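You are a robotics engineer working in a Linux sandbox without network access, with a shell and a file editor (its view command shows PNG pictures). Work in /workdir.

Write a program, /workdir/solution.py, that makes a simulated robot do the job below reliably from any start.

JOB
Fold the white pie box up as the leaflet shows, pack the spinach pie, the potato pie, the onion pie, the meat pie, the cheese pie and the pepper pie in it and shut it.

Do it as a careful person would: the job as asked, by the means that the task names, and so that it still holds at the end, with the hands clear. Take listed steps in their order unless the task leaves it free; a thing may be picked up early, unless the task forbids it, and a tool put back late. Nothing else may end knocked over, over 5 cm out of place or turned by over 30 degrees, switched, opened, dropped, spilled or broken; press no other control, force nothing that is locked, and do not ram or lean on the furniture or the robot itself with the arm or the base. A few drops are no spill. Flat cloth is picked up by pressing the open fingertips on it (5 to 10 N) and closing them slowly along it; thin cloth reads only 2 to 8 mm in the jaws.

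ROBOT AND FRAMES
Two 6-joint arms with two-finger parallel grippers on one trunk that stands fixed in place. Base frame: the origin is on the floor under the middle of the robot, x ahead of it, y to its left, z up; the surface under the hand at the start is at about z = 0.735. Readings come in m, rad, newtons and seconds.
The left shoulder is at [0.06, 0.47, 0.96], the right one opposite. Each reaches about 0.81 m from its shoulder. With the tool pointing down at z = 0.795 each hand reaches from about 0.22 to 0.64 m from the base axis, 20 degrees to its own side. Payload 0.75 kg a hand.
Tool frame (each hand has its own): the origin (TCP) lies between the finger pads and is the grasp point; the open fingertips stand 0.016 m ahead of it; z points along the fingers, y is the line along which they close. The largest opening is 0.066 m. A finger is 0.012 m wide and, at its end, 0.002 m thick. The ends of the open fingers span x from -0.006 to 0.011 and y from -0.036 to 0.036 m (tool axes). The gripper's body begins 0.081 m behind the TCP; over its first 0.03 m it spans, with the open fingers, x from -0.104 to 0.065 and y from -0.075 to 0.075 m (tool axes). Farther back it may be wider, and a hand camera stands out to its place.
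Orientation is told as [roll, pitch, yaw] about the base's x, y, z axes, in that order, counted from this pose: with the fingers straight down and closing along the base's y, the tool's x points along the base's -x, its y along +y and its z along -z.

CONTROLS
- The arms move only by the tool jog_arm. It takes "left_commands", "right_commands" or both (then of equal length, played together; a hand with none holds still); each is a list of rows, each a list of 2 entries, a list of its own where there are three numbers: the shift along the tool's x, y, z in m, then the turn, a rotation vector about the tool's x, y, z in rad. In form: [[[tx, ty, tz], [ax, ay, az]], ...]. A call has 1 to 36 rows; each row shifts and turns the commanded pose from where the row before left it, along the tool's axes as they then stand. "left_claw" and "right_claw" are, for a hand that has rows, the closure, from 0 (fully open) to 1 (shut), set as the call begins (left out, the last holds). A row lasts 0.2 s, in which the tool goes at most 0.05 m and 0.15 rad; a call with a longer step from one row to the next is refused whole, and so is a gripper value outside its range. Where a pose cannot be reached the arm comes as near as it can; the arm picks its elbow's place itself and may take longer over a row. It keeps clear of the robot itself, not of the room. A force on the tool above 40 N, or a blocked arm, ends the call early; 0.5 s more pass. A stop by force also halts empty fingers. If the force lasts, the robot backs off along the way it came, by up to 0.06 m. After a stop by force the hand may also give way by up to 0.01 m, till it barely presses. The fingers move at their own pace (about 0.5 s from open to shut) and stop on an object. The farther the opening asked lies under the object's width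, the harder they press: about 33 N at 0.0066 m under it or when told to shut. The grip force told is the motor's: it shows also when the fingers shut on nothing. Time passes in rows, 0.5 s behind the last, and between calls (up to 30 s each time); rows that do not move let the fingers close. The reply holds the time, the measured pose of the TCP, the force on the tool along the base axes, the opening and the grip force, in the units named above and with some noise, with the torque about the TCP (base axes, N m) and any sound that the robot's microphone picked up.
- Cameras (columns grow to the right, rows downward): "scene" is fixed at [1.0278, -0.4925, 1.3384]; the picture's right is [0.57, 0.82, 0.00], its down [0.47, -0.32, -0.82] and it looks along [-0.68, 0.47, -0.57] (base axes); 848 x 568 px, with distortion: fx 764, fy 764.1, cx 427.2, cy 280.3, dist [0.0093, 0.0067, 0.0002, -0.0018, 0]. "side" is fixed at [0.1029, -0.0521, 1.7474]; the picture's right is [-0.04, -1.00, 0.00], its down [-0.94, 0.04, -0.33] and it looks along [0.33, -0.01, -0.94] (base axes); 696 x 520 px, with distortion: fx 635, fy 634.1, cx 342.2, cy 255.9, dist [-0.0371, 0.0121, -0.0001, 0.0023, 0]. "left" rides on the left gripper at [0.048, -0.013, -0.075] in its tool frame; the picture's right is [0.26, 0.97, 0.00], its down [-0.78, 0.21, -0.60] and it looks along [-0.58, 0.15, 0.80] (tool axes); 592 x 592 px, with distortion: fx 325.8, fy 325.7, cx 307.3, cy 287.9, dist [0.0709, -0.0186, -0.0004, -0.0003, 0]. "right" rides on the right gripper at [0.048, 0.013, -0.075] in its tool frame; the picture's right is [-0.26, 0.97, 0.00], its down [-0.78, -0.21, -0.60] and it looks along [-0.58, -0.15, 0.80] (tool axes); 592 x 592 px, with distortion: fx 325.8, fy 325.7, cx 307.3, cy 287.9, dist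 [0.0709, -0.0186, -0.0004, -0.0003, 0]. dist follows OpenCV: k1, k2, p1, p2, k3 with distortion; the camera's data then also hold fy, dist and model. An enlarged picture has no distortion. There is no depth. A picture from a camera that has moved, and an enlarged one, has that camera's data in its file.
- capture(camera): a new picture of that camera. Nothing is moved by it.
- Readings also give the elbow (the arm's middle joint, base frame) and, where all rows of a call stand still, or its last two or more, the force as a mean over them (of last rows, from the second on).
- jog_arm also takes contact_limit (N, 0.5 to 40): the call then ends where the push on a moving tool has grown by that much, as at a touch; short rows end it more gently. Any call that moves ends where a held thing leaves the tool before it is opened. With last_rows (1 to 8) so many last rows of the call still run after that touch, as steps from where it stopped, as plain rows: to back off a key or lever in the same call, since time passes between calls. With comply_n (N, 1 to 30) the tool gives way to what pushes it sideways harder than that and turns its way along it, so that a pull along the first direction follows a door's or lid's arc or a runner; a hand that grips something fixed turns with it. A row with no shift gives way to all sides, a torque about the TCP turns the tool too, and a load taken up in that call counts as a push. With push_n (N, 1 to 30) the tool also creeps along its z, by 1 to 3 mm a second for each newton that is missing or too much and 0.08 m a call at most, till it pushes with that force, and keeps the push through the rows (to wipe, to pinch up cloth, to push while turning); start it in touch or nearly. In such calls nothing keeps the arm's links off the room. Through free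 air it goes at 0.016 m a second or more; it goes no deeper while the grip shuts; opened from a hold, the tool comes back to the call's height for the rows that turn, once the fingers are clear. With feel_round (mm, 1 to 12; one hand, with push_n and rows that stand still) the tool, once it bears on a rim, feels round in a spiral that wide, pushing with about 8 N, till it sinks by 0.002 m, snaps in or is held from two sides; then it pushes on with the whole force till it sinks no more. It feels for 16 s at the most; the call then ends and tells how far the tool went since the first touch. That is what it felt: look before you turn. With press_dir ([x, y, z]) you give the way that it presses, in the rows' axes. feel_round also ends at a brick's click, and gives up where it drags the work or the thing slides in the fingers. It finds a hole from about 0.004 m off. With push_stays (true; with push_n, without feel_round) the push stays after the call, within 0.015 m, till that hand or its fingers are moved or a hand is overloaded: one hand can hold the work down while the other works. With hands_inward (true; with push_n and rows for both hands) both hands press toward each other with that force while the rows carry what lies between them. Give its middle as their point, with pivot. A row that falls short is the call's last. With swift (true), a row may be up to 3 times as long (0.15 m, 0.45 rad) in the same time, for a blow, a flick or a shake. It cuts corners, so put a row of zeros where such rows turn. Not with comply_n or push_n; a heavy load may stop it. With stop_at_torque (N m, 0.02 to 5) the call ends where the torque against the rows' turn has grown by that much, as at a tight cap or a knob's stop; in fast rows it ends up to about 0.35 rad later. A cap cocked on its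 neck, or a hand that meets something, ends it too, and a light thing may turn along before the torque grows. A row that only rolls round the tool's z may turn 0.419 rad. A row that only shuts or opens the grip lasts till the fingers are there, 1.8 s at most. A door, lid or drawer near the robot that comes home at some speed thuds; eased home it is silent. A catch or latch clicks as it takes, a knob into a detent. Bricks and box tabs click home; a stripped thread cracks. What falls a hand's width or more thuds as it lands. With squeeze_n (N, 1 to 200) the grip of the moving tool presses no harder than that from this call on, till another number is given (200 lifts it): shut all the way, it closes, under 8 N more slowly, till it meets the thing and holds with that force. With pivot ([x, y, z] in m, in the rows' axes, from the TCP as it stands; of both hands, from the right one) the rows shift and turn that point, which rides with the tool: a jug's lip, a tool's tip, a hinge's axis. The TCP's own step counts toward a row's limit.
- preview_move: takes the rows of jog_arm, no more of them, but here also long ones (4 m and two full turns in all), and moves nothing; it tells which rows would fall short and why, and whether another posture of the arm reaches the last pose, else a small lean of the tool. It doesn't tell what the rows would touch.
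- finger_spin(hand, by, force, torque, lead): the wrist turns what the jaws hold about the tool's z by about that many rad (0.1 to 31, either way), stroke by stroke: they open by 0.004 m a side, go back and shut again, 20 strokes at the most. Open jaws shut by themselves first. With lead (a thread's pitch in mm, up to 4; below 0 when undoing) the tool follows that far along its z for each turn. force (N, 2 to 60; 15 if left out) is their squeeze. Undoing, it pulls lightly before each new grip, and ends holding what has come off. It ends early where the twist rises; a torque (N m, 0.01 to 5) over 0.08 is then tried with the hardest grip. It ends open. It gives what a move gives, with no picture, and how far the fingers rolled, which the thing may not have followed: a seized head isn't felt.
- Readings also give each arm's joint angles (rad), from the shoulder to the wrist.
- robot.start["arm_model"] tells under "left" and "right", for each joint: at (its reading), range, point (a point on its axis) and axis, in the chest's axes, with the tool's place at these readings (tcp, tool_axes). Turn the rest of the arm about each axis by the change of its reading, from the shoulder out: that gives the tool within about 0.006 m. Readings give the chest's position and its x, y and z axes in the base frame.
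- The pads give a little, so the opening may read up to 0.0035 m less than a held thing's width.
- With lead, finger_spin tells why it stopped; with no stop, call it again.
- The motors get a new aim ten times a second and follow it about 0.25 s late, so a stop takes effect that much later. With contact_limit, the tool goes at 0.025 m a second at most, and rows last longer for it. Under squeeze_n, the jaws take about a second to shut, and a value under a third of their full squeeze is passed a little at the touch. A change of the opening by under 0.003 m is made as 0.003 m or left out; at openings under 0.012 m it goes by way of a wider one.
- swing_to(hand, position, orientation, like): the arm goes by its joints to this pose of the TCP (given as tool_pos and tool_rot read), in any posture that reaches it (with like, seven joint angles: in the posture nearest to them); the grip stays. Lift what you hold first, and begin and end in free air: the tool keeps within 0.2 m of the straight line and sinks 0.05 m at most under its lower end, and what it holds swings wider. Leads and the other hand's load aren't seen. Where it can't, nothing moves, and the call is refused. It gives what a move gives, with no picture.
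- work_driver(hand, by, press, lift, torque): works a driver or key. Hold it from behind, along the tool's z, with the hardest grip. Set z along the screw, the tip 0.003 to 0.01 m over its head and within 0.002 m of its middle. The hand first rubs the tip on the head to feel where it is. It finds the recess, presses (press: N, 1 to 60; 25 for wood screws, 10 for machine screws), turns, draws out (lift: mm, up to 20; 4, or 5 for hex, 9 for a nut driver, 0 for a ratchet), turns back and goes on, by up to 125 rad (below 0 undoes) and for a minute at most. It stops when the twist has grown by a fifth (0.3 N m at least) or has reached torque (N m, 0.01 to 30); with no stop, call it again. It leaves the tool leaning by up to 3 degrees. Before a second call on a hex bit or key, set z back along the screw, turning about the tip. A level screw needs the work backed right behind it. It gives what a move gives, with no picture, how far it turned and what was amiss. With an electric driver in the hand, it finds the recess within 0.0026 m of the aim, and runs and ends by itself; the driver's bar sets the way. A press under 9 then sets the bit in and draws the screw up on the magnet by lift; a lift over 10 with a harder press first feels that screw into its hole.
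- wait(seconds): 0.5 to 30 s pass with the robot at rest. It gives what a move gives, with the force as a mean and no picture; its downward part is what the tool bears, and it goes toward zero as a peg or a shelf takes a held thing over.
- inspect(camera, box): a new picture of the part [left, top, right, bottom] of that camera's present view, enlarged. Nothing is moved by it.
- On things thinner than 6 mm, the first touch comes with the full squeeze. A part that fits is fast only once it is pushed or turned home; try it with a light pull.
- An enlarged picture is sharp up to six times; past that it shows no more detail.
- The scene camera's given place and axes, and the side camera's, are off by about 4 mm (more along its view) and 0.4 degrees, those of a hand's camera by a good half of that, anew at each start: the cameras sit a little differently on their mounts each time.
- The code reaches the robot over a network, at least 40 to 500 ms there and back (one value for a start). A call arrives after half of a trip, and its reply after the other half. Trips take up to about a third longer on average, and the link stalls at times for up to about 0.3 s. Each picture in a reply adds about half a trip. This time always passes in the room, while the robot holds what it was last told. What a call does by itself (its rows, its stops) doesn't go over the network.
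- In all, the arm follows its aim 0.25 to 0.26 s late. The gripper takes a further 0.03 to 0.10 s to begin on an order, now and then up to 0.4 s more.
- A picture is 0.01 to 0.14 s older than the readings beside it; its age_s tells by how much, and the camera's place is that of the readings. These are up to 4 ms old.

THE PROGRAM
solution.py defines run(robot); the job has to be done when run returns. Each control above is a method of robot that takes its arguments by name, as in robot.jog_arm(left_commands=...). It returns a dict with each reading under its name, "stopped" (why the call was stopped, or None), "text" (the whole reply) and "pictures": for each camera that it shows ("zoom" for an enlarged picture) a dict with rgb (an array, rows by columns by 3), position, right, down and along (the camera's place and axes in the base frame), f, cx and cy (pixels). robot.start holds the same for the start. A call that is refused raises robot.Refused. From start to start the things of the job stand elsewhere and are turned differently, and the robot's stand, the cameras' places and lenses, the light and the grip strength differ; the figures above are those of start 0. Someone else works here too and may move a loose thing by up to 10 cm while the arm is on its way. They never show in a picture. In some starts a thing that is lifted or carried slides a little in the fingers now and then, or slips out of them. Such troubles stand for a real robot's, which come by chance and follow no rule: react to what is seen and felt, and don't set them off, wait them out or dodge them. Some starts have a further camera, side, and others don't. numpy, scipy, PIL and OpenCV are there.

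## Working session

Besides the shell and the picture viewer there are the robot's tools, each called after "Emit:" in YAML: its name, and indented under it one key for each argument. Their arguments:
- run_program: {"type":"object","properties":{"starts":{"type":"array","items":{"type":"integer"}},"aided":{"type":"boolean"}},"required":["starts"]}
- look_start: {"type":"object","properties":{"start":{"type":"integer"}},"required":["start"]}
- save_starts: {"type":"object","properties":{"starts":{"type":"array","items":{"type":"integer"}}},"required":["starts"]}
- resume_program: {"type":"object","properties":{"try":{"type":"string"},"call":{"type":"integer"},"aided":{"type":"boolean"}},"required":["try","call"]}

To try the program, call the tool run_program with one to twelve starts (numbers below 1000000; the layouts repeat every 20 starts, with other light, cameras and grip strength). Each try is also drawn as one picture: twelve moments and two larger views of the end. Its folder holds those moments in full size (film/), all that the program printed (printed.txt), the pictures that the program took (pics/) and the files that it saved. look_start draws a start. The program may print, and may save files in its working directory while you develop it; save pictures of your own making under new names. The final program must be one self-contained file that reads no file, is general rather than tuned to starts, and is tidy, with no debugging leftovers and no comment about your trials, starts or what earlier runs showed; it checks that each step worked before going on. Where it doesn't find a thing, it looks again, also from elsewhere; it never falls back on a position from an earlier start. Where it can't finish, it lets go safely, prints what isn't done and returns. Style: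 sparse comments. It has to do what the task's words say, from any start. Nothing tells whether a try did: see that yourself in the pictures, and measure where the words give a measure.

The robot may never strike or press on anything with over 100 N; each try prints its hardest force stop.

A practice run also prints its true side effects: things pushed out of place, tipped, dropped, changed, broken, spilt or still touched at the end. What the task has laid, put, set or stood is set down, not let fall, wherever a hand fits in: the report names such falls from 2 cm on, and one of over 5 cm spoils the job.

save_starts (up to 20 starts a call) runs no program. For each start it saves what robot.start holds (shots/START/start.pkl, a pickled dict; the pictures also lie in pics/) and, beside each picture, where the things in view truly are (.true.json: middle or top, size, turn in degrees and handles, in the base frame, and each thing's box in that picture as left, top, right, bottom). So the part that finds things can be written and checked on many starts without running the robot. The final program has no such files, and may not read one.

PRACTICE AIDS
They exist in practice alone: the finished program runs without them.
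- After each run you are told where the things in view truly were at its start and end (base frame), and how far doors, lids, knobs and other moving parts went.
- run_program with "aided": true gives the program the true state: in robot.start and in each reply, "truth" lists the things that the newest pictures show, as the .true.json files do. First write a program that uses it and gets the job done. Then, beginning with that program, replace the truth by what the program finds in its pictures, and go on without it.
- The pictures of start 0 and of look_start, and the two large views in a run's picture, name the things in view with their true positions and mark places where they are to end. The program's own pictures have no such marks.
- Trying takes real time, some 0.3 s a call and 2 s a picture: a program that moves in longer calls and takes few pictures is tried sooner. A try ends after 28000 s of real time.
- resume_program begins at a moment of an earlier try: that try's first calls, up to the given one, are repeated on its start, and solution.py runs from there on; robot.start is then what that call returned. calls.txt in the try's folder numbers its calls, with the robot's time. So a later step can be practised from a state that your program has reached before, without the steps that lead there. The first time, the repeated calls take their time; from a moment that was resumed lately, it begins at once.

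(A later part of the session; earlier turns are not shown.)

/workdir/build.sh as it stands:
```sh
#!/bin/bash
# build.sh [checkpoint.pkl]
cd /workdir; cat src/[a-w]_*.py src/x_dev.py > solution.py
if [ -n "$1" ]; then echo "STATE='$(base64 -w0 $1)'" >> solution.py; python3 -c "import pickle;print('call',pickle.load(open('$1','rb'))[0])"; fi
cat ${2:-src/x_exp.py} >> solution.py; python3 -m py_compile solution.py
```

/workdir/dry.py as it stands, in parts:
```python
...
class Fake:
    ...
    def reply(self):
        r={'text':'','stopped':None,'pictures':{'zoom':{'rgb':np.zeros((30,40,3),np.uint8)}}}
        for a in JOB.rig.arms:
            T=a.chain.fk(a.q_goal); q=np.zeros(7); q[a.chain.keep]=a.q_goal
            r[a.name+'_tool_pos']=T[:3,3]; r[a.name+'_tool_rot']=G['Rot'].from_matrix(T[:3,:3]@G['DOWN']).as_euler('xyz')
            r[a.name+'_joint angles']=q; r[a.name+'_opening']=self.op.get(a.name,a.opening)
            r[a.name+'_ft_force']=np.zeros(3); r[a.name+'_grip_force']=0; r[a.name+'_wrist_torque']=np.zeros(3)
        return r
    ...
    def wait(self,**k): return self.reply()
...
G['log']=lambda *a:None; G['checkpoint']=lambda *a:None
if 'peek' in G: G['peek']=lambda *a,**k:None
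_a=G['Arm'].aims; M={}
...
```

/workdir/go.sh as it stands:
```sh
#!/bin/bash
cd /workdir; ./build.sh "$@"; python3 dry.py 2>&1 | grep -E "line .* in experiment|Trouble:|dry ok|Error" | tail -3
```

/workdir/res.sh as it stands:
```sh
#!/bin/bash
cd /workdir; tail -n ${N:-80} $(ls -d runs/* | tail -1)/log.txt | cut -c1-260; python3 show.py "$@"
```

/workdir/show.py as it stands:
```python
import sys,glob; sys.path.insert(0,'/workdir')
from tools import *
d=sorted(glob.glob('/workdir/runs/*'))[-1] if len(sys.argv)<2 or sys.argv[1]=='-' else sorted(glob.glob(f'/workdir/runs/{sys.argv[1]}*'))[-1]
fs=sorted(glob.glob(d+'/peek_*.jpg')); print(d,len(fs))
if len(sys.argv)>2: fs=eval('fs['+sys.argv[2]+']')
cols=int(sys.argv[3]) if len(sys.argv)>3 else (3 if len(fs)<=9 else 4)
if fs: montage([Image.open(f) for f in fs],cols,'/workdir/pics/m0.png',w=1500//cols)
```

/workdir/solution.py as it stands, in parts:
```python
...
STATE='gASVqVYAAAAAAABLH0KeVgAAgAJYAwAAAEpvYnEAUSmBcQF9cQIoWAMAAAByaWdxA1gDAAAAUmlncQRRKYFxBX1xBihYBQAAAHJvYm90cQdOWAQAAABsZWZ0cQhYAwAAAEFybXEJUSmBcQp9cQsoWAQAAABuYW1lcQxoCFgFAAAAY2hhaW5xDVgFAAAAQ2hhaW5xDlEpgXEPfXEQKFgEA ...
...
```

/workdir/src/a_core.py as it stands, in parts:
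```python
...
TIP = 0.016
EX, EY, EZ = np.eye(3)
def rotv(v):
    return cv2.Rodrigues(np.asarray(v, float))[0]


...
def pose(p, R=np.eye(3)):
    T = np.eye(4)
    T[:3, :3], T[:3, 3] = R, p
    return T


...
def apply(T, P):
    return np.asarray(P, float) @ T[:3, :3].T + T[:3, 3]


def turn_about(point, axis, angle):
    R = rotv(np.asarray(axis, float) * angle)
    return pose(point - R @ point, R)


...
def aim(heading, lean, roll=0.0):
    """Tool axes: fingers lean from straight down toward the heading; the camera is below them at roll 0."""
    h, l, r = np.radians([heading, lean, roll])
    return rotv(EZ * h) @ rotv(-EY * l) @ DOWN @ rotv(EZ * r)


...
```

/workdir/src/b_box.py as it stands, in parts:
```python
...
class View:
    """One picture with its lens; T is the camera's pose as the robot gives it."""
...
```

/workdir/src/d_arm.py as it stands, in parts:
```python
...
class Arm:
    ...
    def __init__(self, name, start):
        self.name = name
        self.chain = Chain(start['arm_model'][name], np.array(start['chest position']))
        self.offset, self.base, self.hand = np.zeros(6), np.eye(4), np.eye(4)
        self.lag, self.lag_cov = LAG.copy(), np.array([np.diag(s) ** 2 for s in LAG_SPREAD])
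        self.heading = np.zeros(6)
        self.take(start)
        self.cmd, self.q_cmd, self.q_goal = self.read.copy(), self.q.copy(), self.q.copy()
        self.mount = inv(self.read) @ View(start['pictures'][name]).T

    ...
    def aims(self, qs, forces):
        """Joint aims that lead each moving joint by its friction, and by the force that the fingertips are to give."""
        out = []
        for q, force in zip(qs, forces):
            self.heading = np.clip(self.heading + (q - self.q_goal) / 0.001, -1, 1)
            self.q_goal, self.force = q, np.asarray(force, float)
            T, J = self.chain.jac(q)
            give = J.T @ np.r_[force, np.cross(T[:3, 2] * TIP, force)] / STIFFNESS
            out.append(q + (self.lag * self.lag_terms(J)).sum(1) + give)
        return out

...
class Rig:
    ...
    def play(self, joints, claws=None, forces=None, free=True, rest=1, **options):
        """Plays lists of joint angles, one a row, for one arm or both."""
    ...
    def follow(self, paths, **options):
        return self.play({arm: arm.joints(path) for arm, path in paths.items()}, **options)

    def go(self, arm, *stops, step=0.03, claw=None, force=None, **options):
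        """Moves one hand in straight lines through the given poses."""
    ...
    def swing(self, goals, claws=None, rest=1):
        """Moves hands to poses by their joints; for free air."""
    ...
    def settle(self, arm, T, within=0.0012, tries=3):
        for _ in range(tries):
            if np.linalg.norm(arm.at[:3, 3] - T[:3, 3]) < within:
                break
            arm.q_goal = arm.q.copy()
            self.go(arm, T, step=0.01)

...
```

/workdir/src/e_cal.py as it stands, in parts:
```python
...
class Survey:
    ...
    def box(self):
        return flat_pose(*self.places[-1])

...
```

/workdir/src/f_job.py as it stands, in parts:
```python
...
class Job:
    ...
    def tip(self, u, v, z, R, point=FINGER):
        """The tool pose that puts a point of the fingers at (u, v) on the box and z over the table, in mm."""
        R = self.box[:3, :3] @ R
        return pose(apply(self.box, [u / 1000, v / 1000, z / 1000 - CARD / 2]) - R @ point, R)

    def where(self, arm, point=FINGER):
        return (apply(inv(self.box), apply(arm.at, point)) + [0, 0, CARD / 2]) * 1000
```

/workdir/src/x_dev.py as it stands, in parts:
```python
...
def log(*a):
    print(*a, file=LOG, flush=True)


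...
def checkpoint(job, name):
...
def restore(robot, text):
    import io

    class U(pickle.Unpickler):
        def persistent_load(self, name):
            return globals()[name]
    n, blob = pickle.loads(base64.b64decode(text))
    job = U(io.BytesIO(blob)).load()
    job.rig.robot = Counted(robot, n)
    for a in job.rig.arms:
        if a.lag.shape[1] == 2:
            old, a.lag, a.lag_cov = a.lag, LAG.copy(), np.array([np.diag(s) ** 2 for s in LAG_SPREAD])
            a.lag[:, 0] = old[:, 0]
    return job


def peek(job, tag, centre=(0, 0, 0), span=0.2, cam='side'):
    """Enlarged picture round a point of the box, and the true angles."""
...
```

```bash
cd /workdir && python3 - <<'E'
s=open('src/d_arm.py').read()
s=s.replace("np.cross(T[:3, 2] * TIP, force)","np.cross(T[:3, :3] @ self.touch, force)")
s=s.replace("        self.heading = np.zeros(6)\n","        self.heading, self.touch = np.zeros(6), TIP * EZ\n")
open('src/d_arm.py','w').write(s)
s=open('src/x_dev.py').read()
s=s.replace("            a.lag[:, 0] = old[:, 0]\n","            a.lag[:, 0] = old[:, 0]\n            a.touch = TIP * EZ\n")
open('src/x_dev.py','w').write(s)
E
cat > src/x_exp.py <<'E'
def experiment(robot):
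    job=restore(robot,STATE); rig=job.rig; L,R=job.left,job.right
    V=50; S=-1; C=(110*S,V,0)
    R0=aim(-90,15); s=np.sign(R0[0,1])*S
    ori=lambda t: rotv(EY*np.radians(-t*S))@R0
    inner=lambda w=None: np.array([0.0079,-s*((L.opening if w is None else w)/2+0.0015),TIP])
    outer=lambda: np.array([0.0079,s*L.opening/2,TIP])
    def st(tag): log(tag,'in',job.where(L,inner()),'out',job.where(L,outer()),'w',round(L.opening*1000,1),rig.reply['left_grip_force'],rig.reply['left_ft_force'])
    t=-2.0
    T=job.tip(70*S,V,9,ori(t),inner()); L.touch=inner()
    rig.swing({L:pose([0,0,.04])@T},claws={L:0}); rig.go(L,T,step=0.01); rig.settle(L,T); st('over')
    F=[0,0,-12]
    for i in range(4):
        rig.go(L,job.tip(70*S,V,3,ori(t),inner()),step=0.002,force=F); st('press')
        d=job.where(L,inner())[2]-job.where(L,outer())[2]
        if abs(d-2.5)<0.25: break
        t+=(d-2.5)*0.85
    def shut(w,t): rig.follow({L:[job.tip(70*S,V,3,ori(t),inner(w/1000))]*2},claws={L:1-w/66},forces={L:F}); st(f'shut{w}')
    shut(54,t); peek(job,'shut',C,0.12,'side')
    p=job.where(L,inner())
    for t0,t1,w in ((t,2,58),(2,8,58),(8,20,50),(20,35,58)):
        if w<56: shut(w,t0)
        rig.follow({L:[job.tip(p[0],V,3,ori(t),inner()) for t in np.linspace(t0,t1,3)[1:]]},forces={L:F}); st(f'tilt{t1}'); peek(job,f'tilt{t1}',C,0.12,'side')
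    rig.go(L,job.tip(p[0]+12*S,V,20,ori(25),inner()),step=0.005); st('open'); peek(job,'open',C,0.12,'side')
    rig.go(L,job.tip(p[0]+8*S,V,60,ori(10),inner())); peek(job,'free',C,0.12,'side')
    checkpoint(job,'a')
E
./go.sh runs/007_start13/ck_cal.pkl
```

```text
call 31
dry ok 11 calls 52 rows {'left': [array([ 0.43, -0.12,  1.16,  0.01,  0.56, -1.01]), array([ 0.91,  0.96,  2.02,  0.59,  1.39, -0.31])]}
```

Emit:
resume_program:
  try: "007_start13"
  call: 31
  aided: true

```text
start 13: the program ran to its end; ended at 85 s after 22 calls; force stops 0; side effects: none; picture: runs/017_start13/film.png
truly, at the start (base frame, m): white pie box middle [0.437, 0.024, 0.736], turned -1.0 degrees; spinach pie middle [0.407, -0.229, 0.75], turned -99.0 degrees; white pie box inside top [0.437, 0.026, 0.738], turned -1.0 degrees; potato pie middle [0.487, -0.234, 0.75], turned -90.0 degrees; onion pie middle [0.567, -0.239, 0.75], turned -81.0 degrees; meat pie middle [0.406, -0.31, 0.75], turned -99.0 degrees; cheese pie middle [0.486, -0.314, 0.75], turned -90.0 degrees; pepper pie middle [0.566, -0.319, 0.75], turned -81.0 degrees; pierced wind cover middle [0.432, -0.455, 0.77], turned -90.0 degrees; baking tray middle [0.488, -0.274, 0.739], turned -93.0 degrees; bowl grommet middle [0.337, -0.45, 0.755], turned -90.0 degrees; brass shaft sleeve middle [0.332, -0.53, 0.775], turned -90.0 degrees; clay pipe bowl middle [0.412, -0.555, 0.772], turned -90.0 degrees; white pie box inner wall middle [0.433, -0.143, 0.736], turned to 0.0 degrees (shut 90.0, open 0.0); white pie box left side middle [0.323, 0.027, 0.736], turned to 0.0 degrees (shut 90.0, open 0.0); white pie box wall top middle [0.433, -0.119, 0.736], turned to 0.0 degrees (shut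 90.0, open 0.0)
truly, at the end (base frame, m): white pie box middle [0.435, 0.022, 0.737], turned -2.0 degrees; spinach pie middle [0.407, -0.229, 0.75], turned -99.0 degrees; white pie box inside top [0.435, 0.024, 0.738], turned -2.0 degrees; potato pie middle [0.487, -0.234, 0.75], turned -90.0 degrees; onion pie middle [0.567, -0.239, 0.75], turned -81.0 degrees; meat pie middle [0.406, -0.31, 0.75], turned -99.0 degrees; cheese pie middle [0.486, -0.314, 0.75], turned -90.0 degrees; pepper pie middle [0.566, -0.319, 0.75], turned -81.0 degrees; white pie box left side middle [0.322, 0.025, 0.737], turned to 1.4 degrees (shut 90.0, open 0.0); white pie box left back ear middle [0.326, 0.143, 0.737], turned to 0.0 degrees (shut 90.0, open 0.0); white pie box back wall middle [0.439, 0.14, 0.737], turned to 0.1 degrees (shut 90.0, open 0.0); white pie box left front ear middle [0.319, -0.095, 0.737], turned to 0.0 degrees (shut 90.0, open 0.0); white pie box left lid wing middle [0.338, 0.259, 0.737], turned to 0.0 degrees (shut 90.0, open 0.0); white pie box front wall middle [0.432, -0.096, 0.737], turned to 0.0 degrees (shut 90.0, open 0.0); white pie box lid middle [0.442, 0.253, 0.737], turned to -0.1 degrees (shut 90.0, open 0.0); white pie box wall top middle [0.431, -0.121, 0.737], turned to -0.0 degrees (shut 90.0, open 0.0)
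truly, parts that move: white pie box inner wall turns from 90 (shut) to 0 (open) degrees: 0 at the start, 0 to 0 on the way, 0 at the end; white pie box left side turns from 90 (shut) to 0 (open) degrees: 0 at the start, 0 to 1.4 on the way, 1.4 at the end; white pie box wall top turns from 90 (shut) to 0 (open) degrees: 0 at the start, 0 to 0 on the way, -0 at the end; white pie box left lid wing turns from 90 (shut) to 0 (open) degrees: 0 at the start, 0 to 0 on the way, 0 at the end; white pie box lid flap turns from 90 (shut) to 0 (open) degrees: 0 at the start, 0 to 0 on the way, 0 at the end; white pie box lid turns from 90 (shut) to 0 (open) degrees: 0 at the start, -0.1 to 0 on the way, -0.1 at the end; white pie box left back ear turns from 90 (shut) to 0 (open) degrees: 0 at the start, 0 to 0 on the way, 0 at the end; white pie box back wall turns from 90 (shut) to 0 (open) degrees: -0 at the start, -0 to 0.1 on the way, 0.1 at the end
```

```bash
cd /workdir && ./res.sh
```

```text
over in [-71.   49.8   9.4] out [-138.6   49.9    7.2] w 66.1 0.0 [-1.6, -0.2, 1.2]
press in [-74.   53.2   3.5] out [-141.3   53.3    2.1] w 65.8 0.0 [-3.2, 4.9, 19.4]
press in [-74.   53.3   3.6] out [-141.6   53.3    1.3] w 66.1 0.0 [8.1, -8.5, 3.4]
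shut54 in [-78.   52.2   3.6] out [-135.2   52.3    2.1] w 55.7 5.8 [-12.4, 11.8, 21.6]
@ 40 shut [0.435, 0.023, 0.736] -1.0 0 {}
tilt2 in [-80.2  53.1   3.4] out [-135.6   53.4    5.9] w 53.9 0.1 [-6.5, 9.8, 18.6]
@ 42 tilt2 [0.435, 0.024, 0.736] -1.0 0 {'left side': 1.4}
tilt8 in [-80.1  52.8   3.2] out [-134.5   53.5   10.8] w 53.4 0.1 [-7.9, 7.1, 18.9]
@ 44 tilt8 [0.435, 0.024, 0.736] -1.0 0 {'left side': 1.4}
shut50 in [-77.7  51.5   2.9] out [-127.4   52.2   10.4] w 48.7 0.0 [-13.1, 11.6, 21.4]
tilt20 in [-77.6  51.5   2.9] out [-125.8   52.9   19. ] w 49.3 0.0 [-8.0, 4.5, 19.1]
@ 47 tilt20 [0.437, 0.022, 0.736] -2.0 0 {'left side': 1.4}
tilt35 in [-77.6  51.4   2.9] out [-119.8   53.    29.3] w 48.4 0.1 [-12.6, 2.9, 21.1]
@ 49 tilt35 [0.437, 0.022, 0.736] -2.0 0 {'left side': 1.4}
open in [-90.3  51.4  16.2] out [-137.    51.6   38.4] w 50.2 0.1 [10.2, -8.5, -5.4]
@ 51 open [0.435, 0.022, 0.737] -2.0 0 {'left side': 1.4}
@ 53 free [0.435, 0.022, 0.737] -2.0 0 {'left side': 1.4}
CHECKPOINT a 53
/workdir/runs/017_start13 7
```

```bash
cd /workdir && cat >> src/x_dev.py <<'E'
def handpeek(job, arm, tag, centre, span=0.03):
    if not hasattr(job, 'lens'):
        job.lens = {}
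    if arm.name not in job.lens:
        job.lens[arm.name] = View(job.rig.robot.capture(camera=arm.name)['pictures'][arm.name])
    v = job.lens[arm.name]
    v.T, v.rgb = arm.camera, None
    job.fixed[arm.name] = v
    peek(job, tag, centre, span, arm.name)
    del job.fixed[arm.name]


E
sed -i "s/^if 'peek' in G: G\['peek'\]=lambda \*a,\*\*k:None/G['peek']=G['handpeek']=lambda *a,**k:None/" dry.py
cat > src/x_exp.py <<'E'
def experiment(robot):
    job=restore(robot,STATE); rig=job.rig; L,R=job.left,job.right
    V=70; S=-1; C=(134*S,V,5)
    R0=aim(-90,5); s=np.sign(R0[0,1])*S
    ori=lambda t: rotv(EY*np.radians(-t*S))@R0
    inner=lambda w=None: np.array([0.0079,-s*((L.opening if w is None else w)/2+0.0015),TIP])
    outer=lambda: np.array([0.0079,s*L.opening/2,TIP])
    def st(tag): log(tag,'in',job.where(L,inner()),'out',job.where(L,outer()),'w',round(L.opening*1000,1),rig.reply['left_grip_force'],rig.reply['left_ft_force'])
    t=-3.0
    T=job.tip(70*S,V,9,ori(t),inner()); L.touch=inner()
    W=job.tip(-148,V-95,10,aim(90,47))
    rig.swing({L:pose([0,0,.04])@T,R:pose([0,0,.04])@W},claws={L:0,R:0}); rig.go(R,W); rig.go(L,T,step=0.01); rig.settle(L,T); st('over')
    F=[0,0,-12]
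    see=lambda tag: (st(tag),handpeek(job,R,tag,C,0.02))
    rig.go(L,job.tip(70*S,V,3,ori(t),inner()),step=0.002,force=F); see('press')
    def shut(w,t): rig.follow({L:[job.tip(70*S,V,3,ori(t),inner(w/1000))]*2},claws={L:1-w/66},forces={L:F}); see(f'shut{w}')
    shut(54,t)
    for t in (-2,-1,0,1,2,3.5,5):
        rig.follow({L:[job.tip(70*S,V,3,ori(t),inner())]},forces={L:F}); see(f'tilt{t}')
E
./go.sh runs/007_start13/ck_cal.pkl
```

```text
call 31
dry ok 12 calls 50 rows {'left': [array([ 0.42, -0.14,  1.56, -0.  ,  0.7 , -0.77]), array([ 0.94,  0.71,  2.02,  0.16,  1.26, -0.29])], 'right': [array([ 0.51, -0.11,  1.94,  0.11,  0.41, -2.54]), array([ 0.96,  0.68,  2.01,  2.03,  1.21, -0.38])]}
```

Emit:
resume_program:
  try: "007_start13"
  call: 31
  aided: true

```text
start 13: the program ran to its end; ended at 85 s after 25 calls; force stops 0; side effects: pie box is still touched; pie box left side is still touched; picture: runs/018_start13/film.png
truly, at the start (base frame, m): white pie box middle [0.437, 0.024, 0.736], turned -1.0 degrees; spinach pie middle [0.407, -0.229, 0.75], turned -99.0 degrees; white pie box inside top [0.437, 0.026, 0.738], turned -1.0 degrees; potato pie middle [0.487, -0.234, 0.75], turned -90.0 degrees; onion pie middle [0.567, -0.239, 0.75], turned -81.0 degrees; meat pie middle [0.406, -0.31, 0.75], turned -99.0 degrees; cheese pie middle [0.486, -0.314, 0.75], turned -90.0 degrees; pepper pie middle [0.566, -0.319, 0.75], turned -81.0 degrees; pierced wind cover middle [0.432, -0.455, 0.77], turned -90.0 degrees; baking tray middle [0.488, -0.274, 0.739], turned -93.0 degrees; bowl grommet middle [0.337, -0.45, 0.755], turned -90.0 degrees; brass shaft sleeve middle [0.332, -0.53, 0.775], turned -90.0 degrees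; clay pipe bowl middle [0.412, -0.555, 0.772], turned -90.0 degrees; white pie box inner wall middle [0.433, -0.143, 0.736], turned to 0.0 degrees (shut 90.0, open 0.0); white pie box left side middle [0.323, 0.027, 0.736], turned to 0.0 degrees (shut 90.0, open 0.0); white pie box wall top middle [0.433, -0.119, 0.736], turned to 0.0 degrees (shut 90.0, open 0.0)
truly, at the end (base frame, m): white pie box middle [0.436, 0.023, 0.736], turned -1.0 degrees; spinach pie middle [0.407, -0.229, 0.75], turned -99.0 degrees; white pie box inside top [0.437, 0.025, 0.738], turned -1.0 degrees; potato pie middle [0.487, -0.234, 0.75], turned -90.0 degrees; onion pie middle [0.567, -0.239, 0.75], turned -81.0 degrees; meat pie middle [0.406, -0.31, 0.75], turned -99.0 degrees; cheese pie middle [0.486, -0.314, 0.75], turned -90.0 degrees; pepper pie middle [0.566, -0.319, 0.75], turned -81.0 degrees; white pie box left side middle [0.324, 0.025, 0.741], turned to 10.7 degrees (shut 90.0, open 0.0); white pie box left back ear middle [0.326, 0.142, 0.741], turned to 0.1 degrees (shut 90.0, open 0.0); white pie box left front ear middle [0.322, -0.096, 0.741], turned to 0.0 degrees (shut 90.0, open 0.0); white pie box back wall middle [0.438, 0.141, 0.737], turned to 0.0 degrees (shut 90.0, open 0.0); white pie box left lid wing middle [0.336, 0.259, 0.737], turned to 0.0 degrees (shut 90.0, open 0.0); white pie box front wall middle [0.435, -0.095, 0.737], turned to 0.0 degrees (shut 90.0, open 0.0); white pie box wall top middle [0.434, -0.12, 0.737], turned to 0.0 degrees (shut 90.0, open 0.0); white pie box lid middle [0.44, 0.254, 0.737], turned to -0.0 degrees (shut 90.0, open 0.0)
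truly, parts that move: white pie box inner wall turns from 90 (shut) to 0 (open) degrees: 0 at the start, 0 to 0 on the way, 0 at the end; white pie box left side turns from 90 (shut) to 0 (open) degrees: 0 at the start, 0 to 10.7 on the way, 10.7 at the end; white pie box wall top turns from 90 (shut) to 0 (open) degrees: 0 at the start, 0 to 0 on the way, 0 at the end; white pie box left lid wing turns from 90 (shut) to 0 (open) degrees: 0 at the start, 0 to 0 on the way, 0 at the end; white pie box lid flap turns from 90 (shut) to 0 (open) degrees: 0 at the start, 0 to 0 on the way, 0 at the end; white pie box lid turns from 90 (shut) to 0 (open) degrees: 0 at the start, 0 to 0 on the way, -0 at the end; white pie box left back ear turns from 90 (shut) to 0 (open) degrees: 0 at the start, 0 to 0.1 on the way, 0.1 at the end; white pie box left front ear turns from 90 (shut) to 0 (open) degrees: -0 at the start, -0 to -0 on the way, 0 at the end
```

```bash
cd /workdir && ./res.sh
```

```text
over in [-69.6  69.3   9.4] out [-137.1   69.4    6. ] w 66.1 0.0 [4.5, -8.9, -5.8]
press in [-73.7  74.4   3.1] out [-141.    73.2    1. ] w 65.8 0.1 [-1.2, 3.3, 22.6]
@ 40 press [0.437, 0.024, 0.736] -1.0 0 {}
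shut54 in [-75.6  73.5   3.1] out [-135.4   72.3    1.8] w 58.3 13.0 [-10.0, 13.2, 21.2]
@ 42 shut54 [0.436, 0.024, 0.736] -1.0 0 {'left side': 0.9}
tilt-2 in [-75.4  73.2   3.1] out [-135.2   72.     2.4] w 58.3 12.8 [-5.2, 8.0, 21.5]
@ 44 tilt-2 [0.436, 0.024, 0.736] -1.0 0 {'left side': 1.6}
tilt-1 in [-75.5  73.2   3.4] out [-135.3   71.8    3.7] w 58.3 12.9 [-7.9, 12.8, 20.8]
@ 46 tilt-1 [0.436, 0.023, 0.736] -1.0 0 {'left side': 3.0}
tilt0 in [-75.4  73.1   3.4] out [-135.2   71.6    4.7] w 58.3 12.8 [-7.7, 11.3, 19.6]
@ 48 tilt0 [0.436, 0.023, 0.736] -1.0 0 {'left side': 4.5}
tilt1 in [-75.3  72.7   3.1] out [-134.7   71.3    5.5] w 58.0 12.5 [-7.6, 9.5, 19.0]
@ 50 tilt1 [0.436, 0.023, 0.736] -1.0 0 {'left side': 5.8}
tilt2 in [-75.2  72.6   3.1] out [-134.6   71.2    6. ] w 58.0 12.5 [-8.7, 9.2, 19.8]
@ 52 tilt2 [0.436, 0.023, 0.736] -1.0 0 {'left side': 6.5}
tilt3.5 in [-74.9  72.6   3.1] out [-134.2   71.3    8. ] w 58.0 12.0 [-9.0, 9.5, 19.2]
@ 54 tilt3.5 [0.436, 0.023, 0.736] -1.0 0 {'left side': 9.0}
tilt5 in [-74.7  72.3   3.1] out [-133.5   71.1    9.2] w 57.7 11.7 [-8.3, 10.1, 17.9]
@ 56 tilt5 [0.436, 0.023, 0.736] -1.0 0 {'left side': 10.7}
/workdir/runs/018_start13 9
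```

View /workdir/pics/m0.png

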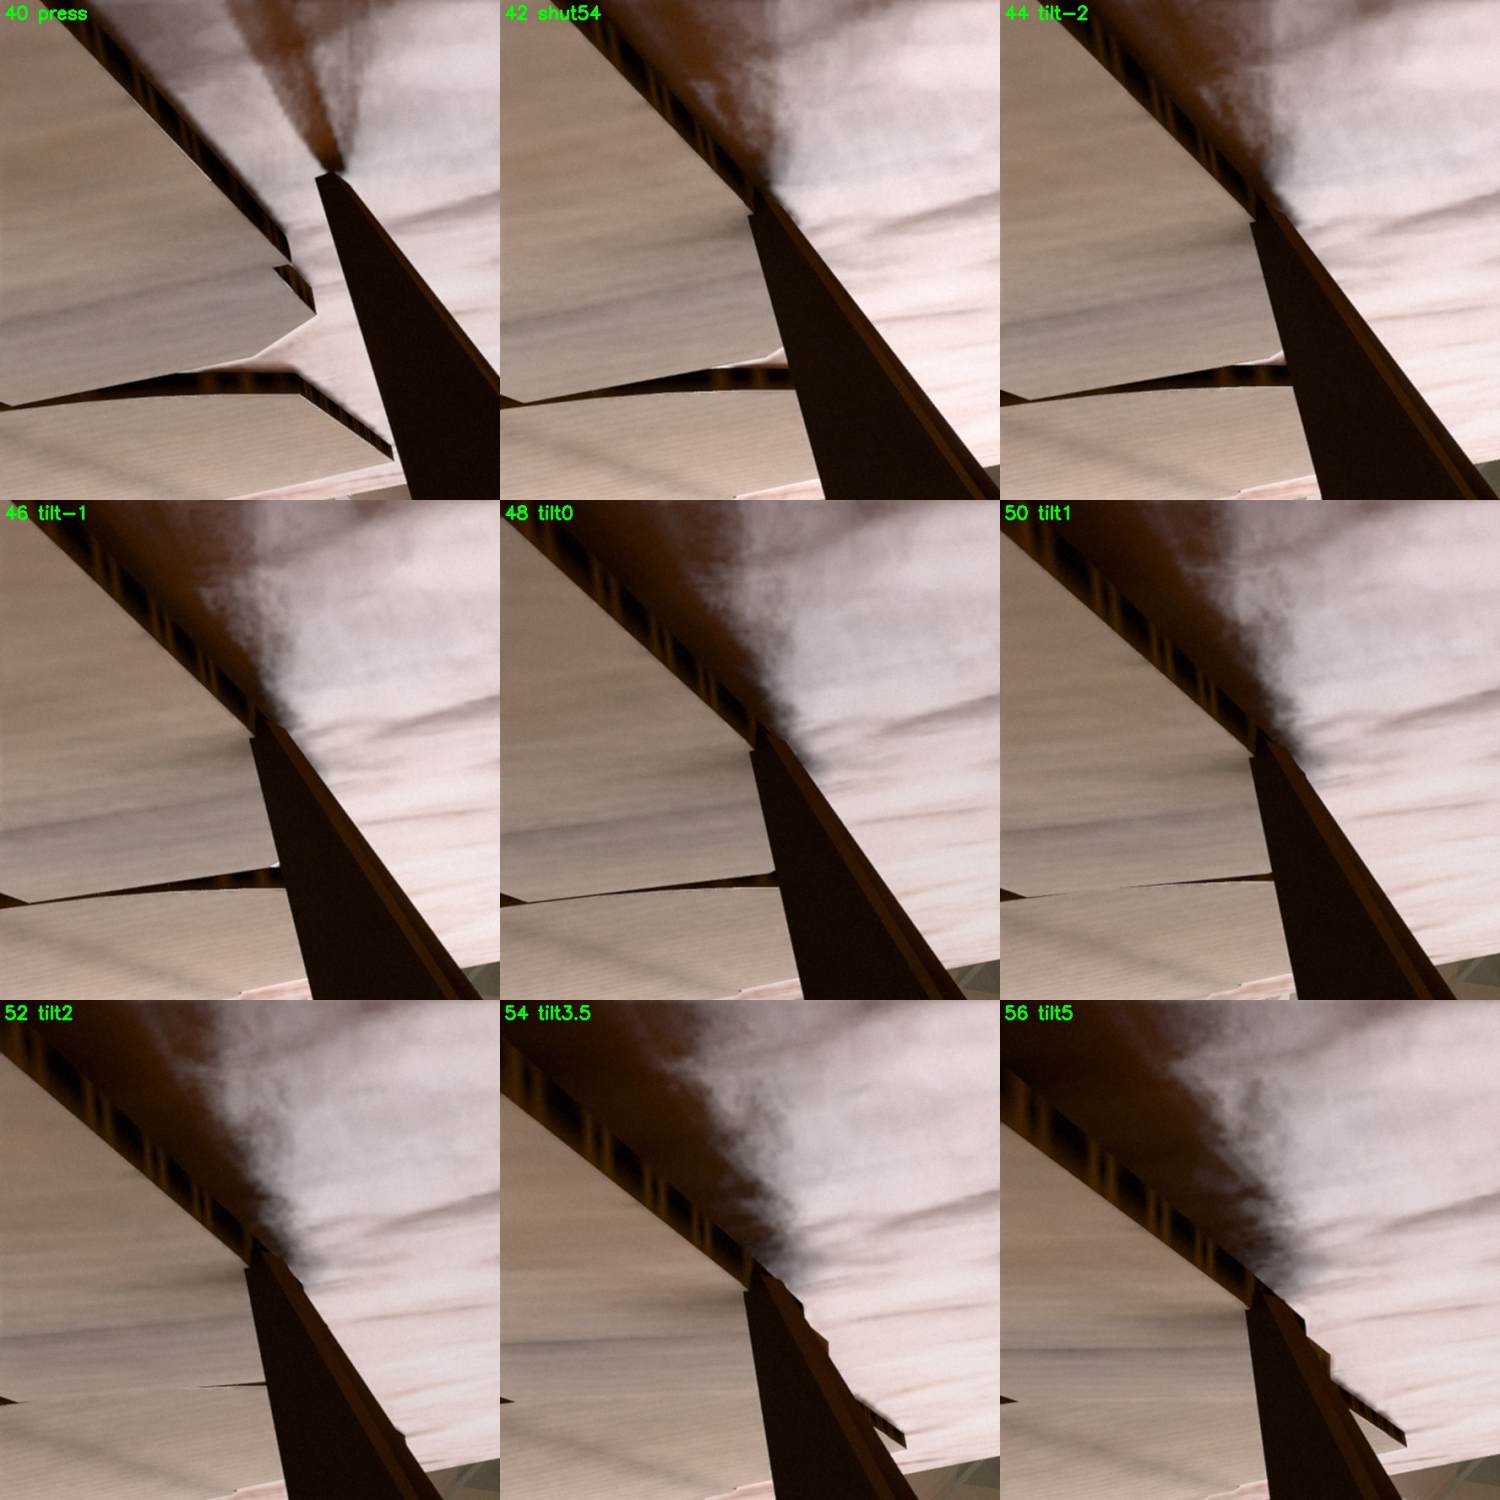

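```bash
cd /workdir && sed -i 's/w=1500\/\/cols/w=min(1200\/\/cols,400)/' show.py && cat > src/x_exp.py <<'E'
def experiment(robot):
    job=restore(robot,STATE); rig=job.rig; L,R=job.left,job.right
    V=70; S=-1; C=(100*S,V,20)
    R0=aim(-90,5); s=np.sign(R0[0,1])*S
    ori=lambda t: rotv(EY*np.radians(-t*S))@R0
    inner=lambda w=None: np.array([0.0079,-s*((L.opening if w is None else w)/2+0.0015),TIP])
    outer=lambda: np.array([0.0079,s*L.opening/2,TIP])
    def st(tag): log(tag,'in',job.where(L,inner()),'out',job.where(L,outer()),'w',round(L.opening*1000,1),rig.reply['left_grip_force'],rig.reply['left_ft_force'])
    t=-3.0
    T=job.tip(70*S,V,9,ori(t),inner()); L.touch=inner()
    W=job.tip(-150,V-190,30,aim(80,45))
    rig.swing({L:pose([0,0,.04])@T,R:pose([0,0,.04])@W},claws={L:0,R:0}); rig.go(R,W); rig.go(L,T,step=0.01); rig.settle(L,T); st('over')
    F=[0,0,-12]
    see=lambda tag: (st(tag),handpeek(job,R,tag,C,0.06))
    rig.go(L,job.tip(70*S,V,3,ori(t),inner()),step=0.002,force=F); st('press')
    def shut(w,t): rig.follow({L:[job.tip(72*S,V,3,ori(t),inner())]*2},claws={L:1-w/66},forces={L:F}); st(f'shut{w}')
    rig.follow({L:[job.tip(70*S,V,3,ori(t),inner(.054))]*2},claws={L:1-54/66},forces={L:F}); st('shut')
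    for t0,t1,w in ((-3,10,0),(10,20,0),(20,30,50),(30,40,46)):
        if w: shut(w,t0)
        rig.follow({L:[job.tip(72*S,V,3,ori(t),inner()) for t in np.linspace(t0,t1,4)[1:]]},forces={L:F}); see(f'tilt{t1}')
    rig.follow({L:[job.tip(72*S,V,3,ori(40),inner(.066))]*2},claws={L:0},forces={L:F}); see('open')
    rig.go(L,job.tip(72*S,V,60,ori(30),inner())); see('free')
    rig.robot.wait(seconds=15); see('later')
    checkpoint(job,'a')
E
./go.sh runs/007_start13/ck_cal.pkl
```

```text
call 31
dry ok 13 calls 67 rows {'left': [array([ 0.41, -0.14,  0.95, -0.  ,  0.7 , -0.92]), array([ 0.94,  1.07,  2.02,  0.5 ,  1.63, -0.28])], 'right': [array([ 0.5 , -0.13,  2.03,  0.12,  0.38, -2.83]), array([ 0.87,  0.47,  2.31,  2.36,  1.22, -0.38])]}
```

Emit:
resume_program:
  try: "007_start13"
  call: 31
  aided: true

```text
start 13: the program ran to its end; ended at 103 s after 24 calls; force stops 0; side effects: none; picture: runs/019_start13/film.png
truly, at the start (base frame, m): white pie box middle [0.437, 0.024, 0.736], turned -1.0 degrees; spinach pie middle [0.407, -0.229, 0.75], turned -99.0 degrees; white pie box inside top [0.437, 0.026, 0.738], turned -1.0 degrees; potato pie middle [0.487, -0.234, 0.75], turned -90.0 degrees; onion pie middle [0.567, -0.239, 0.75], turned -81.0 degrees; meat pie middle [0.406, -0.31, 0.75], turned -99.0 degrees; cheese pie middle [0.486, -0.314, 0.75], turned -90.0 degrees; pepper pie middle [0.566, -0.319, 0.75], turned -81.0 degrees; pierced wind cover middle [0.432, -0.455, 0.77], turned -90.0 degrees; baking tray middle [0.488, -0.274, 0.739], turned -93.0 degrees; bowl grommet middle [0.337, -0.45, 0.755], turned -90.0 degrees; brass shaft sleeve middle [0.332, -0.53, 0.775], turned -90.0 degrees; clay pipe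 bowl middle [0.412, -0.555, 0.772], turned -90.0 degrees; white pie box inner wall middle [0.433, -0.143, 0.736], turned to 0.0 degrees (shut 90.0, open 0.0); white pie box left side middle [0.323, 0.027, 0.736], turned to 0.0 degrees (shut 90.0, open 0.0); white pie box wall top middle [0.433, -0.119, 0.736], turned to 0.0 degrees (shut 90.0, open 0.0)
truly, at the end (base frame, m): white pie box middle [0.444, 0.023, 0.737], turned -1.0 degrees; spinach pie middle [0.407, -0.229, 0.75], turned -99.0 degrees; white pie box inside top [0.444, 0.025, 0.738], turned -1.0 degrees; potato pie middle [0.487, -0.234, 0.75], turned -90.0 degrees; onion pie middle [0.567, -0.239, 0.75], turned -81.0 degrees; meat pie middle [0.406, -0.31, 0.75], turned -99.0 degrees; cheese pie middle [0.486, -0.314, 0.75], turned -90.0 degrees; pepper pie middle [0.566, -0.319, 0.75], turned -81.0 degrees; white pie box left front ear middle [0.328, -0.094, 0.737], turned to 0.1 degrees (shut 90.0, open 0.0); white pie box left back ear middle [0.333, 0.143, 0.737], turned to 0.1 degrees (shut 90.0, open 0.0); white pie box left side middle [0.33, 0.026, 0.737], turned to 0.1 degrees (shut 90.0, open 0.0); white pie box back wall middle [0.446, 0.142, 0.737], turned to 0.0 degrees (shut 90.0, open 0.0); white pie box front wall middle [0.441, -0.095, 0.737], turned to 0.1 degrees (shut 90.0, open 0.0); white pie box wall top middle [0.44, -0.12, 0.737], turned to 0.0 degrees (shut 90.0, open 0.0); white pie box inner wall middle [0.44, -0.144, 0.737], turned to -0.0 degrees (shut 90.0, open 0.0); white pie box left lid wing middle [0.345, 0.26, 0.737], turned to 0.0 degrees (shut 90.0, open 0.0)
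truly, parts that move: white pie box inner wall turns from 90 (shut) to 0 (open) degrees: 0 at the start, 0 to 0 on the way, -0 at the end; white pie box left side turns from 90 (shut) to 0 (open) degrees: 0 at the start, 0 to 0.7 on the way, 0.1 at the end; white pie box wall top turns from 90 (shut) to 0 (open) degrees: 0 at the start, 0 to 0 on the way, 0 at the end; white pie box left lid wing turns from 90 (shut) to 0 (open) degrees: 0 at the start, 0 to 0 on the way, 0 at the end; white pie box lid flap turns from 90 (shut) to 0 (open) degrees: 0 at the start, 0 to 0 on the way, 0 at the end; white pie box lid turns from 90 (shut) to 0 (open) degrees: 0 at the start, 0 to 0 on the way, 0 at the end; white pie box left back ear turns from 90 (shut) to 0 (open) degrees: 0 at the start, 0 to 0.1 on the way, 0.1 at the end; white pie box left front ear turns from 90 (shut) to 0 (open) degrees: -0 at the start, -0 to 0.1 on the way, 0.1 at the end
```

```bash
cd /workdir && ./res.sh - : 4
```

```text
over in [-69.5  70.6   8.5] out [-137.    70.9    4.8] w 66.1 0.0 [2.6, -3.3, -5.5]
press in [-74.7  73.4   3.4] out [-142.    72.1    0.9] w 65.8 0.1 [-3.7, 5.2, 22.1]
shut in [-76.4  71.8   3.2] out [-135.3   70.5    1.5] w 57.4 10.3 [-7.9, 7.4, 20.7]
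tilt10 in [-76.2  71.6   3.2] out [-130.3   71.3   12.6] w 53.4 0.0 [-8.3, 9.2, 17.3]
@ 41 tilt10 [0.436, 0.023, 0.736] -1.0 0 {}
tilt20 in [-75.5  71.3   2.8] out [-126.1   71.6   20.7] w 52.2 0.0 [-14.1, 10.0, 20.4]
@ 43 tilt20 [0.437, 0.022, 0.736] -1.0 0 {}
shut50 in [-75.4  71.    2.9] out [-121.6   71.6   19.3] w 47.6 0.1 [-11.1, 8.7, 19.3]
tilt30 in [-73.7  70.7   2.8] out [-116.4   71.3   25.8] w 47.0 0.0 [-14.7, 8.9, 20.7]
@ 46 tilt30 [0.438, 0.022, 0.736] -1.0 0 {}
shut46 in [-73.3  70.6   2.8] out [-116.    71.2   25.9] w 47.0 0.0 [-14.9, 7.5, 20.4]
tilt40 in [-73.   70.6   2.7] out [-110.7   71.    31.8] w 46.1 0.0 [-19.5, 9.6, 23.0]
@ 49 tilt40 [0.439, 0.022, 0.736] -1.0 0 {}
open in [-66.8  69.6   2.6] out [-119.9   70.7   42.2] w 64.7 0.1 [8.4, -11.9, 8.7]
@ 51 open [0.445, 0.02, 0.736] -1.0 0 {}
free in [-69.5  70.7  56.9] out [-128.    70.6   90.7] w 66.1 0.0 [12.5, -9.2, -3.8]
@ 53 free [0.444, 0.023, 0.737] -1.0 0 {}
later in [-69.5  70.7  56.9] out [-128.    70.6   90.7] w 66.1 0.0 [12.5, -9.2, -3.8]
@ 55 later [0.444, 0.023, 0.737] -1.0 0 {}
CHECKPOINT a 55
/workdir/runs/019_start13 7
```

View /workdir/pics/m0.png

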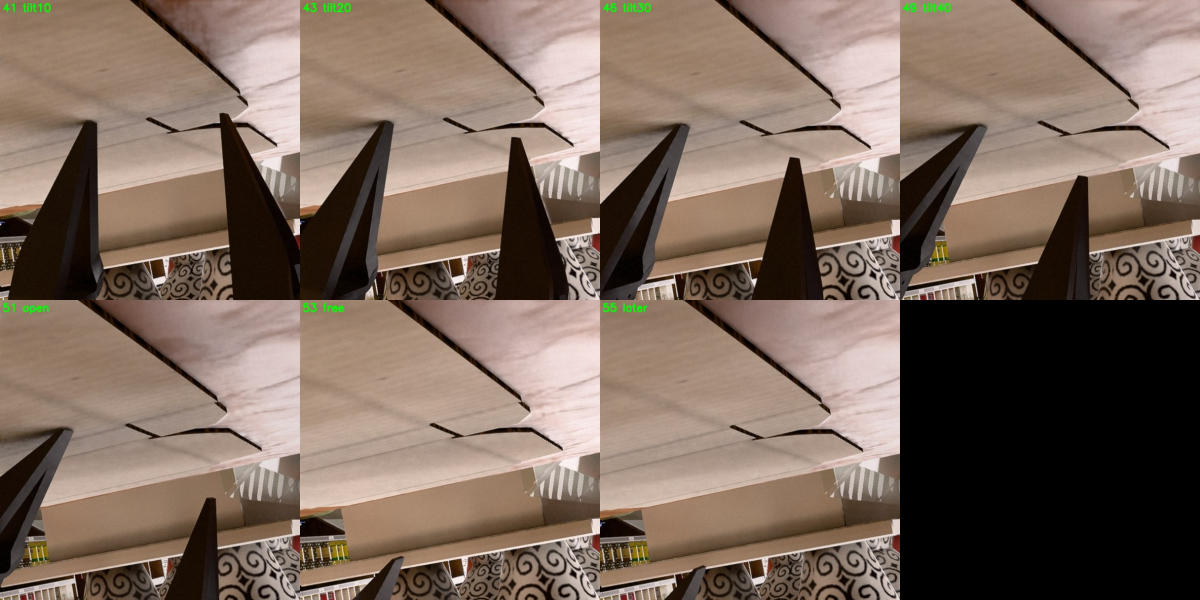

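```bash
cd /workdir && cat > src/x_exp.py <<'E'
def experiment(robot):
    job=restore(robot,STATE); rig=job.rig; L,R=job.left,job.right
    V=70; S=-1; C=(100*S,V,20)
    R0=aim(-90,5); s=np.sign(R0[0,1])*S
    ori=lambda t: rotv(EY*np.radians(-t*S))@R0
    inner=lambda w=None: np.array([0.0079,-s*((L.opening if w is None else w)/2+0.0015),TIP])
    outer=lambda: np.array([0.0079,s*L.opening/2,TIP])
    def st(tag): log(tag,'in',job.where(L,inner()),'out',job.where(L,outer()),'w',round(L.opening*1000,1),rig.reply['left_grip_force'],rig.reply['left_ft_force'],L.heading)
    t=-3.3
    T=job.tip(68*S,V,9,ori(t),inner()); L.touch=inner()
    W=job.tip(-150,V-190,30,aim(80,45))
    rig.swing({L:pose([0,0,.04])@T,R:pose([0,0,.04])@W},claws={L:0,R:0}); rig.go(R,W); rig.go(L,T,step=0.01); rig.settle(L,T); st('over')
    F=[0,0,-12]
    see=lambda tag: (st(tag),handpeek(job,R,tag,C,0.06))
    rig.go(L,job.tip(68*S,V,3,ori(t),inner()),step=0.002,force=F); st('press')
    def shut(w): rig.play({L:[L.q_goal]*2},claws={L:1-w/66},forces={L:F}); st(f'shut{w}')
    shut(52)
    for t0,t1,w in ((-3,5,0),(5,10,0),(10,15,0),(15,22,0),(22,30,48),(30,40,44)):
        if w: shut(w)
        G=L.goal; P=apply(G,inner())
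        rig.follow({L:[turn_about(P,-S*job.box[:3,1],np.radians(t))@G for t in np.linspace(0,t1-t0,6)[1:]]},forces={L:F}); see(f'tilt{t1}')
    rig.play({L:[L.q_goal]*2},claws={L:0},forces={L:F}); see('open')
    rig.go(L,job.tip(72*S,V,60,ori(30),inner())); see('free')
    rig.robot.wait(seconds=15); see('later')
    checkpoint(job,'a')
E
./go.sh runs/007_start13/ck_cal.pkl
```

```text
call 31
dry ok 15 calls 87 rows {'left': [array([ 0.41, -0.14,  1.  , -0.  ,  0.7 , -0.93]), array([ 0.94,  1.05,  2.02,  0.49,  1.61, -0.28])], 'right': [array([ 0.5 , -0.13,  2.03,  0.12,  0.38, -2.83]), array([ 0.87,  0.47,  2.31,  2.36,  1.22, -0.38])]}
```

Emit:
resume_program:
  try: "007_start13"
  call: 31
  aided: true

```text
start 13: the program ran to its end; ended at 114 s after 29 calls; force stops 0; side effects: none; picture: runs/020_start13/film.png
truly, at the start (base frame, m): white pie box middle [0.437, 0.024, 0.736], turned -1.0 degrees; spinach pie middle [0.407, -0.229, 0.75], turned -99.0 degrees; white pie box inside top [0.437, 0.026, 0.738], turned -1.0 degrees; potato pie middle [0.487, -0.234, 0.75], turned -90.0 degrees; onion pie middle [0.567, -0.239, 0.75], turned -81.0 degrees; meat pie middle [0.406, -0.31, 0.75], turned -99.0 degrees; cheese pie middle [0.486, -0.314, 0.75], turned -90.0 degrees; pepper pie middle [0.566, -0.319, 0.75], turned -81.0 degrees; pierced wind cover middle [0.432, -0.455, 0.77], turned -90.0 degrees; baking tray middle [0.488, -0.274, 0.739], turned -93.0 degrees; bowl grommet middle [0.337, -0.45, 0.755], turned -90.0 degrees; brass shaft sleeve middle [0.332, -0.53, 0.775], turned -90.0 degrees; clay pipe bowl middle [0.412, -0.555, 0.772], turned -90.0 degrees; white pie box inner wall middle [0.433, -0.143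, 0.736], turned to 0.0 degrees (shut 90.0, open 0.0); white pie box left side middle [0.323, 0.027, 0.736], turned to 0.0 degrees (shut 90.0, open 0.0); white pie box wall top middle [0.433, -0.119, 0.736], turned to 0.0 degrees (shut 90.0, open 0.0)
truly, at the end (base frame, m): white pie box middle [0.441, 0.024, 0.737], turned -1.0 degrees; spinach pie middle [0.407, -0.229, 0.75], turned -99.0 degrees; white pie box inside top [0.441, 0.026, 0.738], turned -1.0 degrees; potato pie middle [0.487, -0.234, 0.75], turned -90.0 degrees; onion pie middle [0.567, -0.239, 0.75], turned -81.0 degrees; meat pie middle [0.406, -0.31, 0.75], turned -99.0 degrees; cheese pie middle [0.486, -0.314, 0.75], turned -90.0 degrees; pepper pie middle [0.566, -0.319, 0.75], turned -81.0 degrees; white pie box left front ear middle [0.326, -0.094, 0.737], turned to 0.3 degrees (shut 90.0, open 0.0); white pie box left back ear middle [0.331, 0.144, 0.737], turned to 0.4 degrees (shut 90.0, open 0.0); white pie box left side middle [0.328, 0.027, 0.737], turned to 0.2 degrees (shut 90.0, open 0.0); white pie box back wall middle [0.444, 0.142, 0.737], turned to 0.0 degrees (shut 90.0, open 0.0); white pie box front wall middle [0.439, -0.094, 0.737], turned to 0.2 degrees (shut 90.0, open 0.0); white pie box wall top middle [0.438, -0.119, 0.737], turned to 0.0 degrees (shut 90.0, open 0.0); white pie box inner wall middle [0.437, -0.143, 0.737], turned to -0.0 degrees (shut 90.0, open 0.0); white pie box left lid wing middle [0.343, 0.261, 0.737], turned to 0.0 degrees (shut 90.0, open 0.0)
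truly, parts that move: white pie box inner wall turns from 90 (shut) to 0 (open) degrees: 0 at the start, 0 to 0 on the way, -0 at the end; white pie box left side turns from 90 (shut) to 0 (open) degrees: 0 at the start, 0 to 10.1 on the way, 0.2 at the end; white pie box wall top turns from 90 (shut) to 0 (open) degrees: 0 at the start, 0 to 0 on the way, 0 at the end; white pie box left lid wing turns from 90 (shut) to 0 (open) degrees: 0 at the start, 0 to 0 on the way, 0 at the end; white pie box lid flap turns from 90 (shut) to 0 (open) degrees: 0 at the start, 0 to 0 on the way, 0 at the end; white pie box lid turns from 90 (shut) to 0 (open) degrees: 0 at the start, 0 to 0 on the way, 0 at the end; white pie box left back ear turns from 90 (shut) to 0 (open) degrees: 0 at the start, 0 to 0.4 on the way, 0.4 at the end; white pie box left front ear turns from 90 (shut) to 0 (open) degrees: -0 at the start, -0 to 0.3 on the way, 0.3 at the end
```

```bash
cd /workdir && ./res.sh - : 5
```

```text
over in [-68.5  69.7   8.8] out [-136.    70.1    4.9] w 66.1 0.1 [0.4, -2.4, 3.3] [-1.   0.7  1.   1.  -1.  -0.9]
press in [-71.8  73.    3.5] out [-138.7   72.2    0.8] w 65.5 0.1 [-1.2, 2.7, 19.9] [-1.   1.   0.6  1.  -1.  -1. ]
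shut52 in [-76.4  72.4   3.5] out [-133.9   71.8    1. ] w 56.0 13.7 [-3.1, 4.2, 20.2] [-1.   1.   0.6  1.  -1.  -1. ]
tilt5 in [-76.2  72.4   3.2] out [-132.9   71.6    8.5] w 55.4 11.6 [-8.7, 10.2, 19.1] [-1.  1. -1.  1.  1. -1.]
@ 42 tilt5 [0.437, 0.024, 0.736] -1.0 0 {'left side': 10.1}
tilt10 in [-76.7  71.9   3. ] out [-128.7   71.5   12.1] w 51.3 0.1 [-7.6, 7.9, 17.7] [-1.  1. -1.  1.  1. -1.]
@ 44 tilt10 [0.437, 0.024, 0.736] -1.0 0 {}
tilt15 in [-76.5  72.3   3. ] out [-127.4   72.5   15.9] w 51.0 0.0 [-7.1, 6.5, 15.5] [-1.  1. -1.  1.  1. -1.]
@ 46 tilt15 [0.437, 0.024, 0.736] -1.0 0 {}
tilt22 in [-76.5  72.1   2.8] out [-125.1   72.6   21.3] w 50.5 0.0 [-10.4, 7.2, 18.5] [-1.  1. -1.  1.  1. -1.]
@ 48 tilt22 [0.437, 0.024, 0.736] -1.0 0 {}
shut48 in [-77.   72.2   3. ] out [-121.5   72.7   19.8] w 46.1 0.1 [-7.2, 4.9, 17.6] [-1.  1. -1.  1.  1. -1.]
tilt30 in [-76.7  72.4   3. ] out [-118.3   72.7   24.8] w 45.5 0.1 [-11.9, 5.2, 19.1] [-1.  1. -1.  1.  1. -1.]
@ 51 tilt30 [0.437, 0.024, 0.736] -1.0 0 {}
shut44 in [-76.5  72.4   2.9] out [-118.1   72.7   24.7] w 45.5 0.0 [-10.7, 6.0, 20.1] [-1.  1. -1.  1.  1. -1.]
tilt40 in [-76.3  72.4   2.9] out [-113.4   72.7   30.8] w 44.9 0.0 [-13.6, 5.5, 21.1] [-1.  1. -1.  1.  1.  1.]
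@ 54 tilt40 [0.437, 0.024, 0.736] -1.0 0 {}
open in [-72.3  71.3   2.4] out [-122.6   71.4   41.4] w 62.1 0.0 [-5.9, -2.0, 29.7] [-1.  1. -1.  1.  1.  1.]
@ 56 open [0.441, 0.023, 0.736] -1.0 0 {}
free in [-70.7  72.2  54.6] out [-129.1   71.9   88.5] w 66.1 0.2 [11.8, -10.7, -3.7] [ 1. -1.  1. -1. -1.  1.]
@ 58 free [0.441, 0.024, 0.737] -1.0 0 {}
later in [-70.7  72.2  54.6] out [-129.1   71.9   88.5] w 66.1 0.2 [11.8, -10.7, -3.7] [ 1. -1.  1. -1. -1.  1.]
@ 60 later [0.441, 0.024, 0.737] -1.0 0 {}
CHECKPOINT a 60
/workdir/runs/020_start13 9
```

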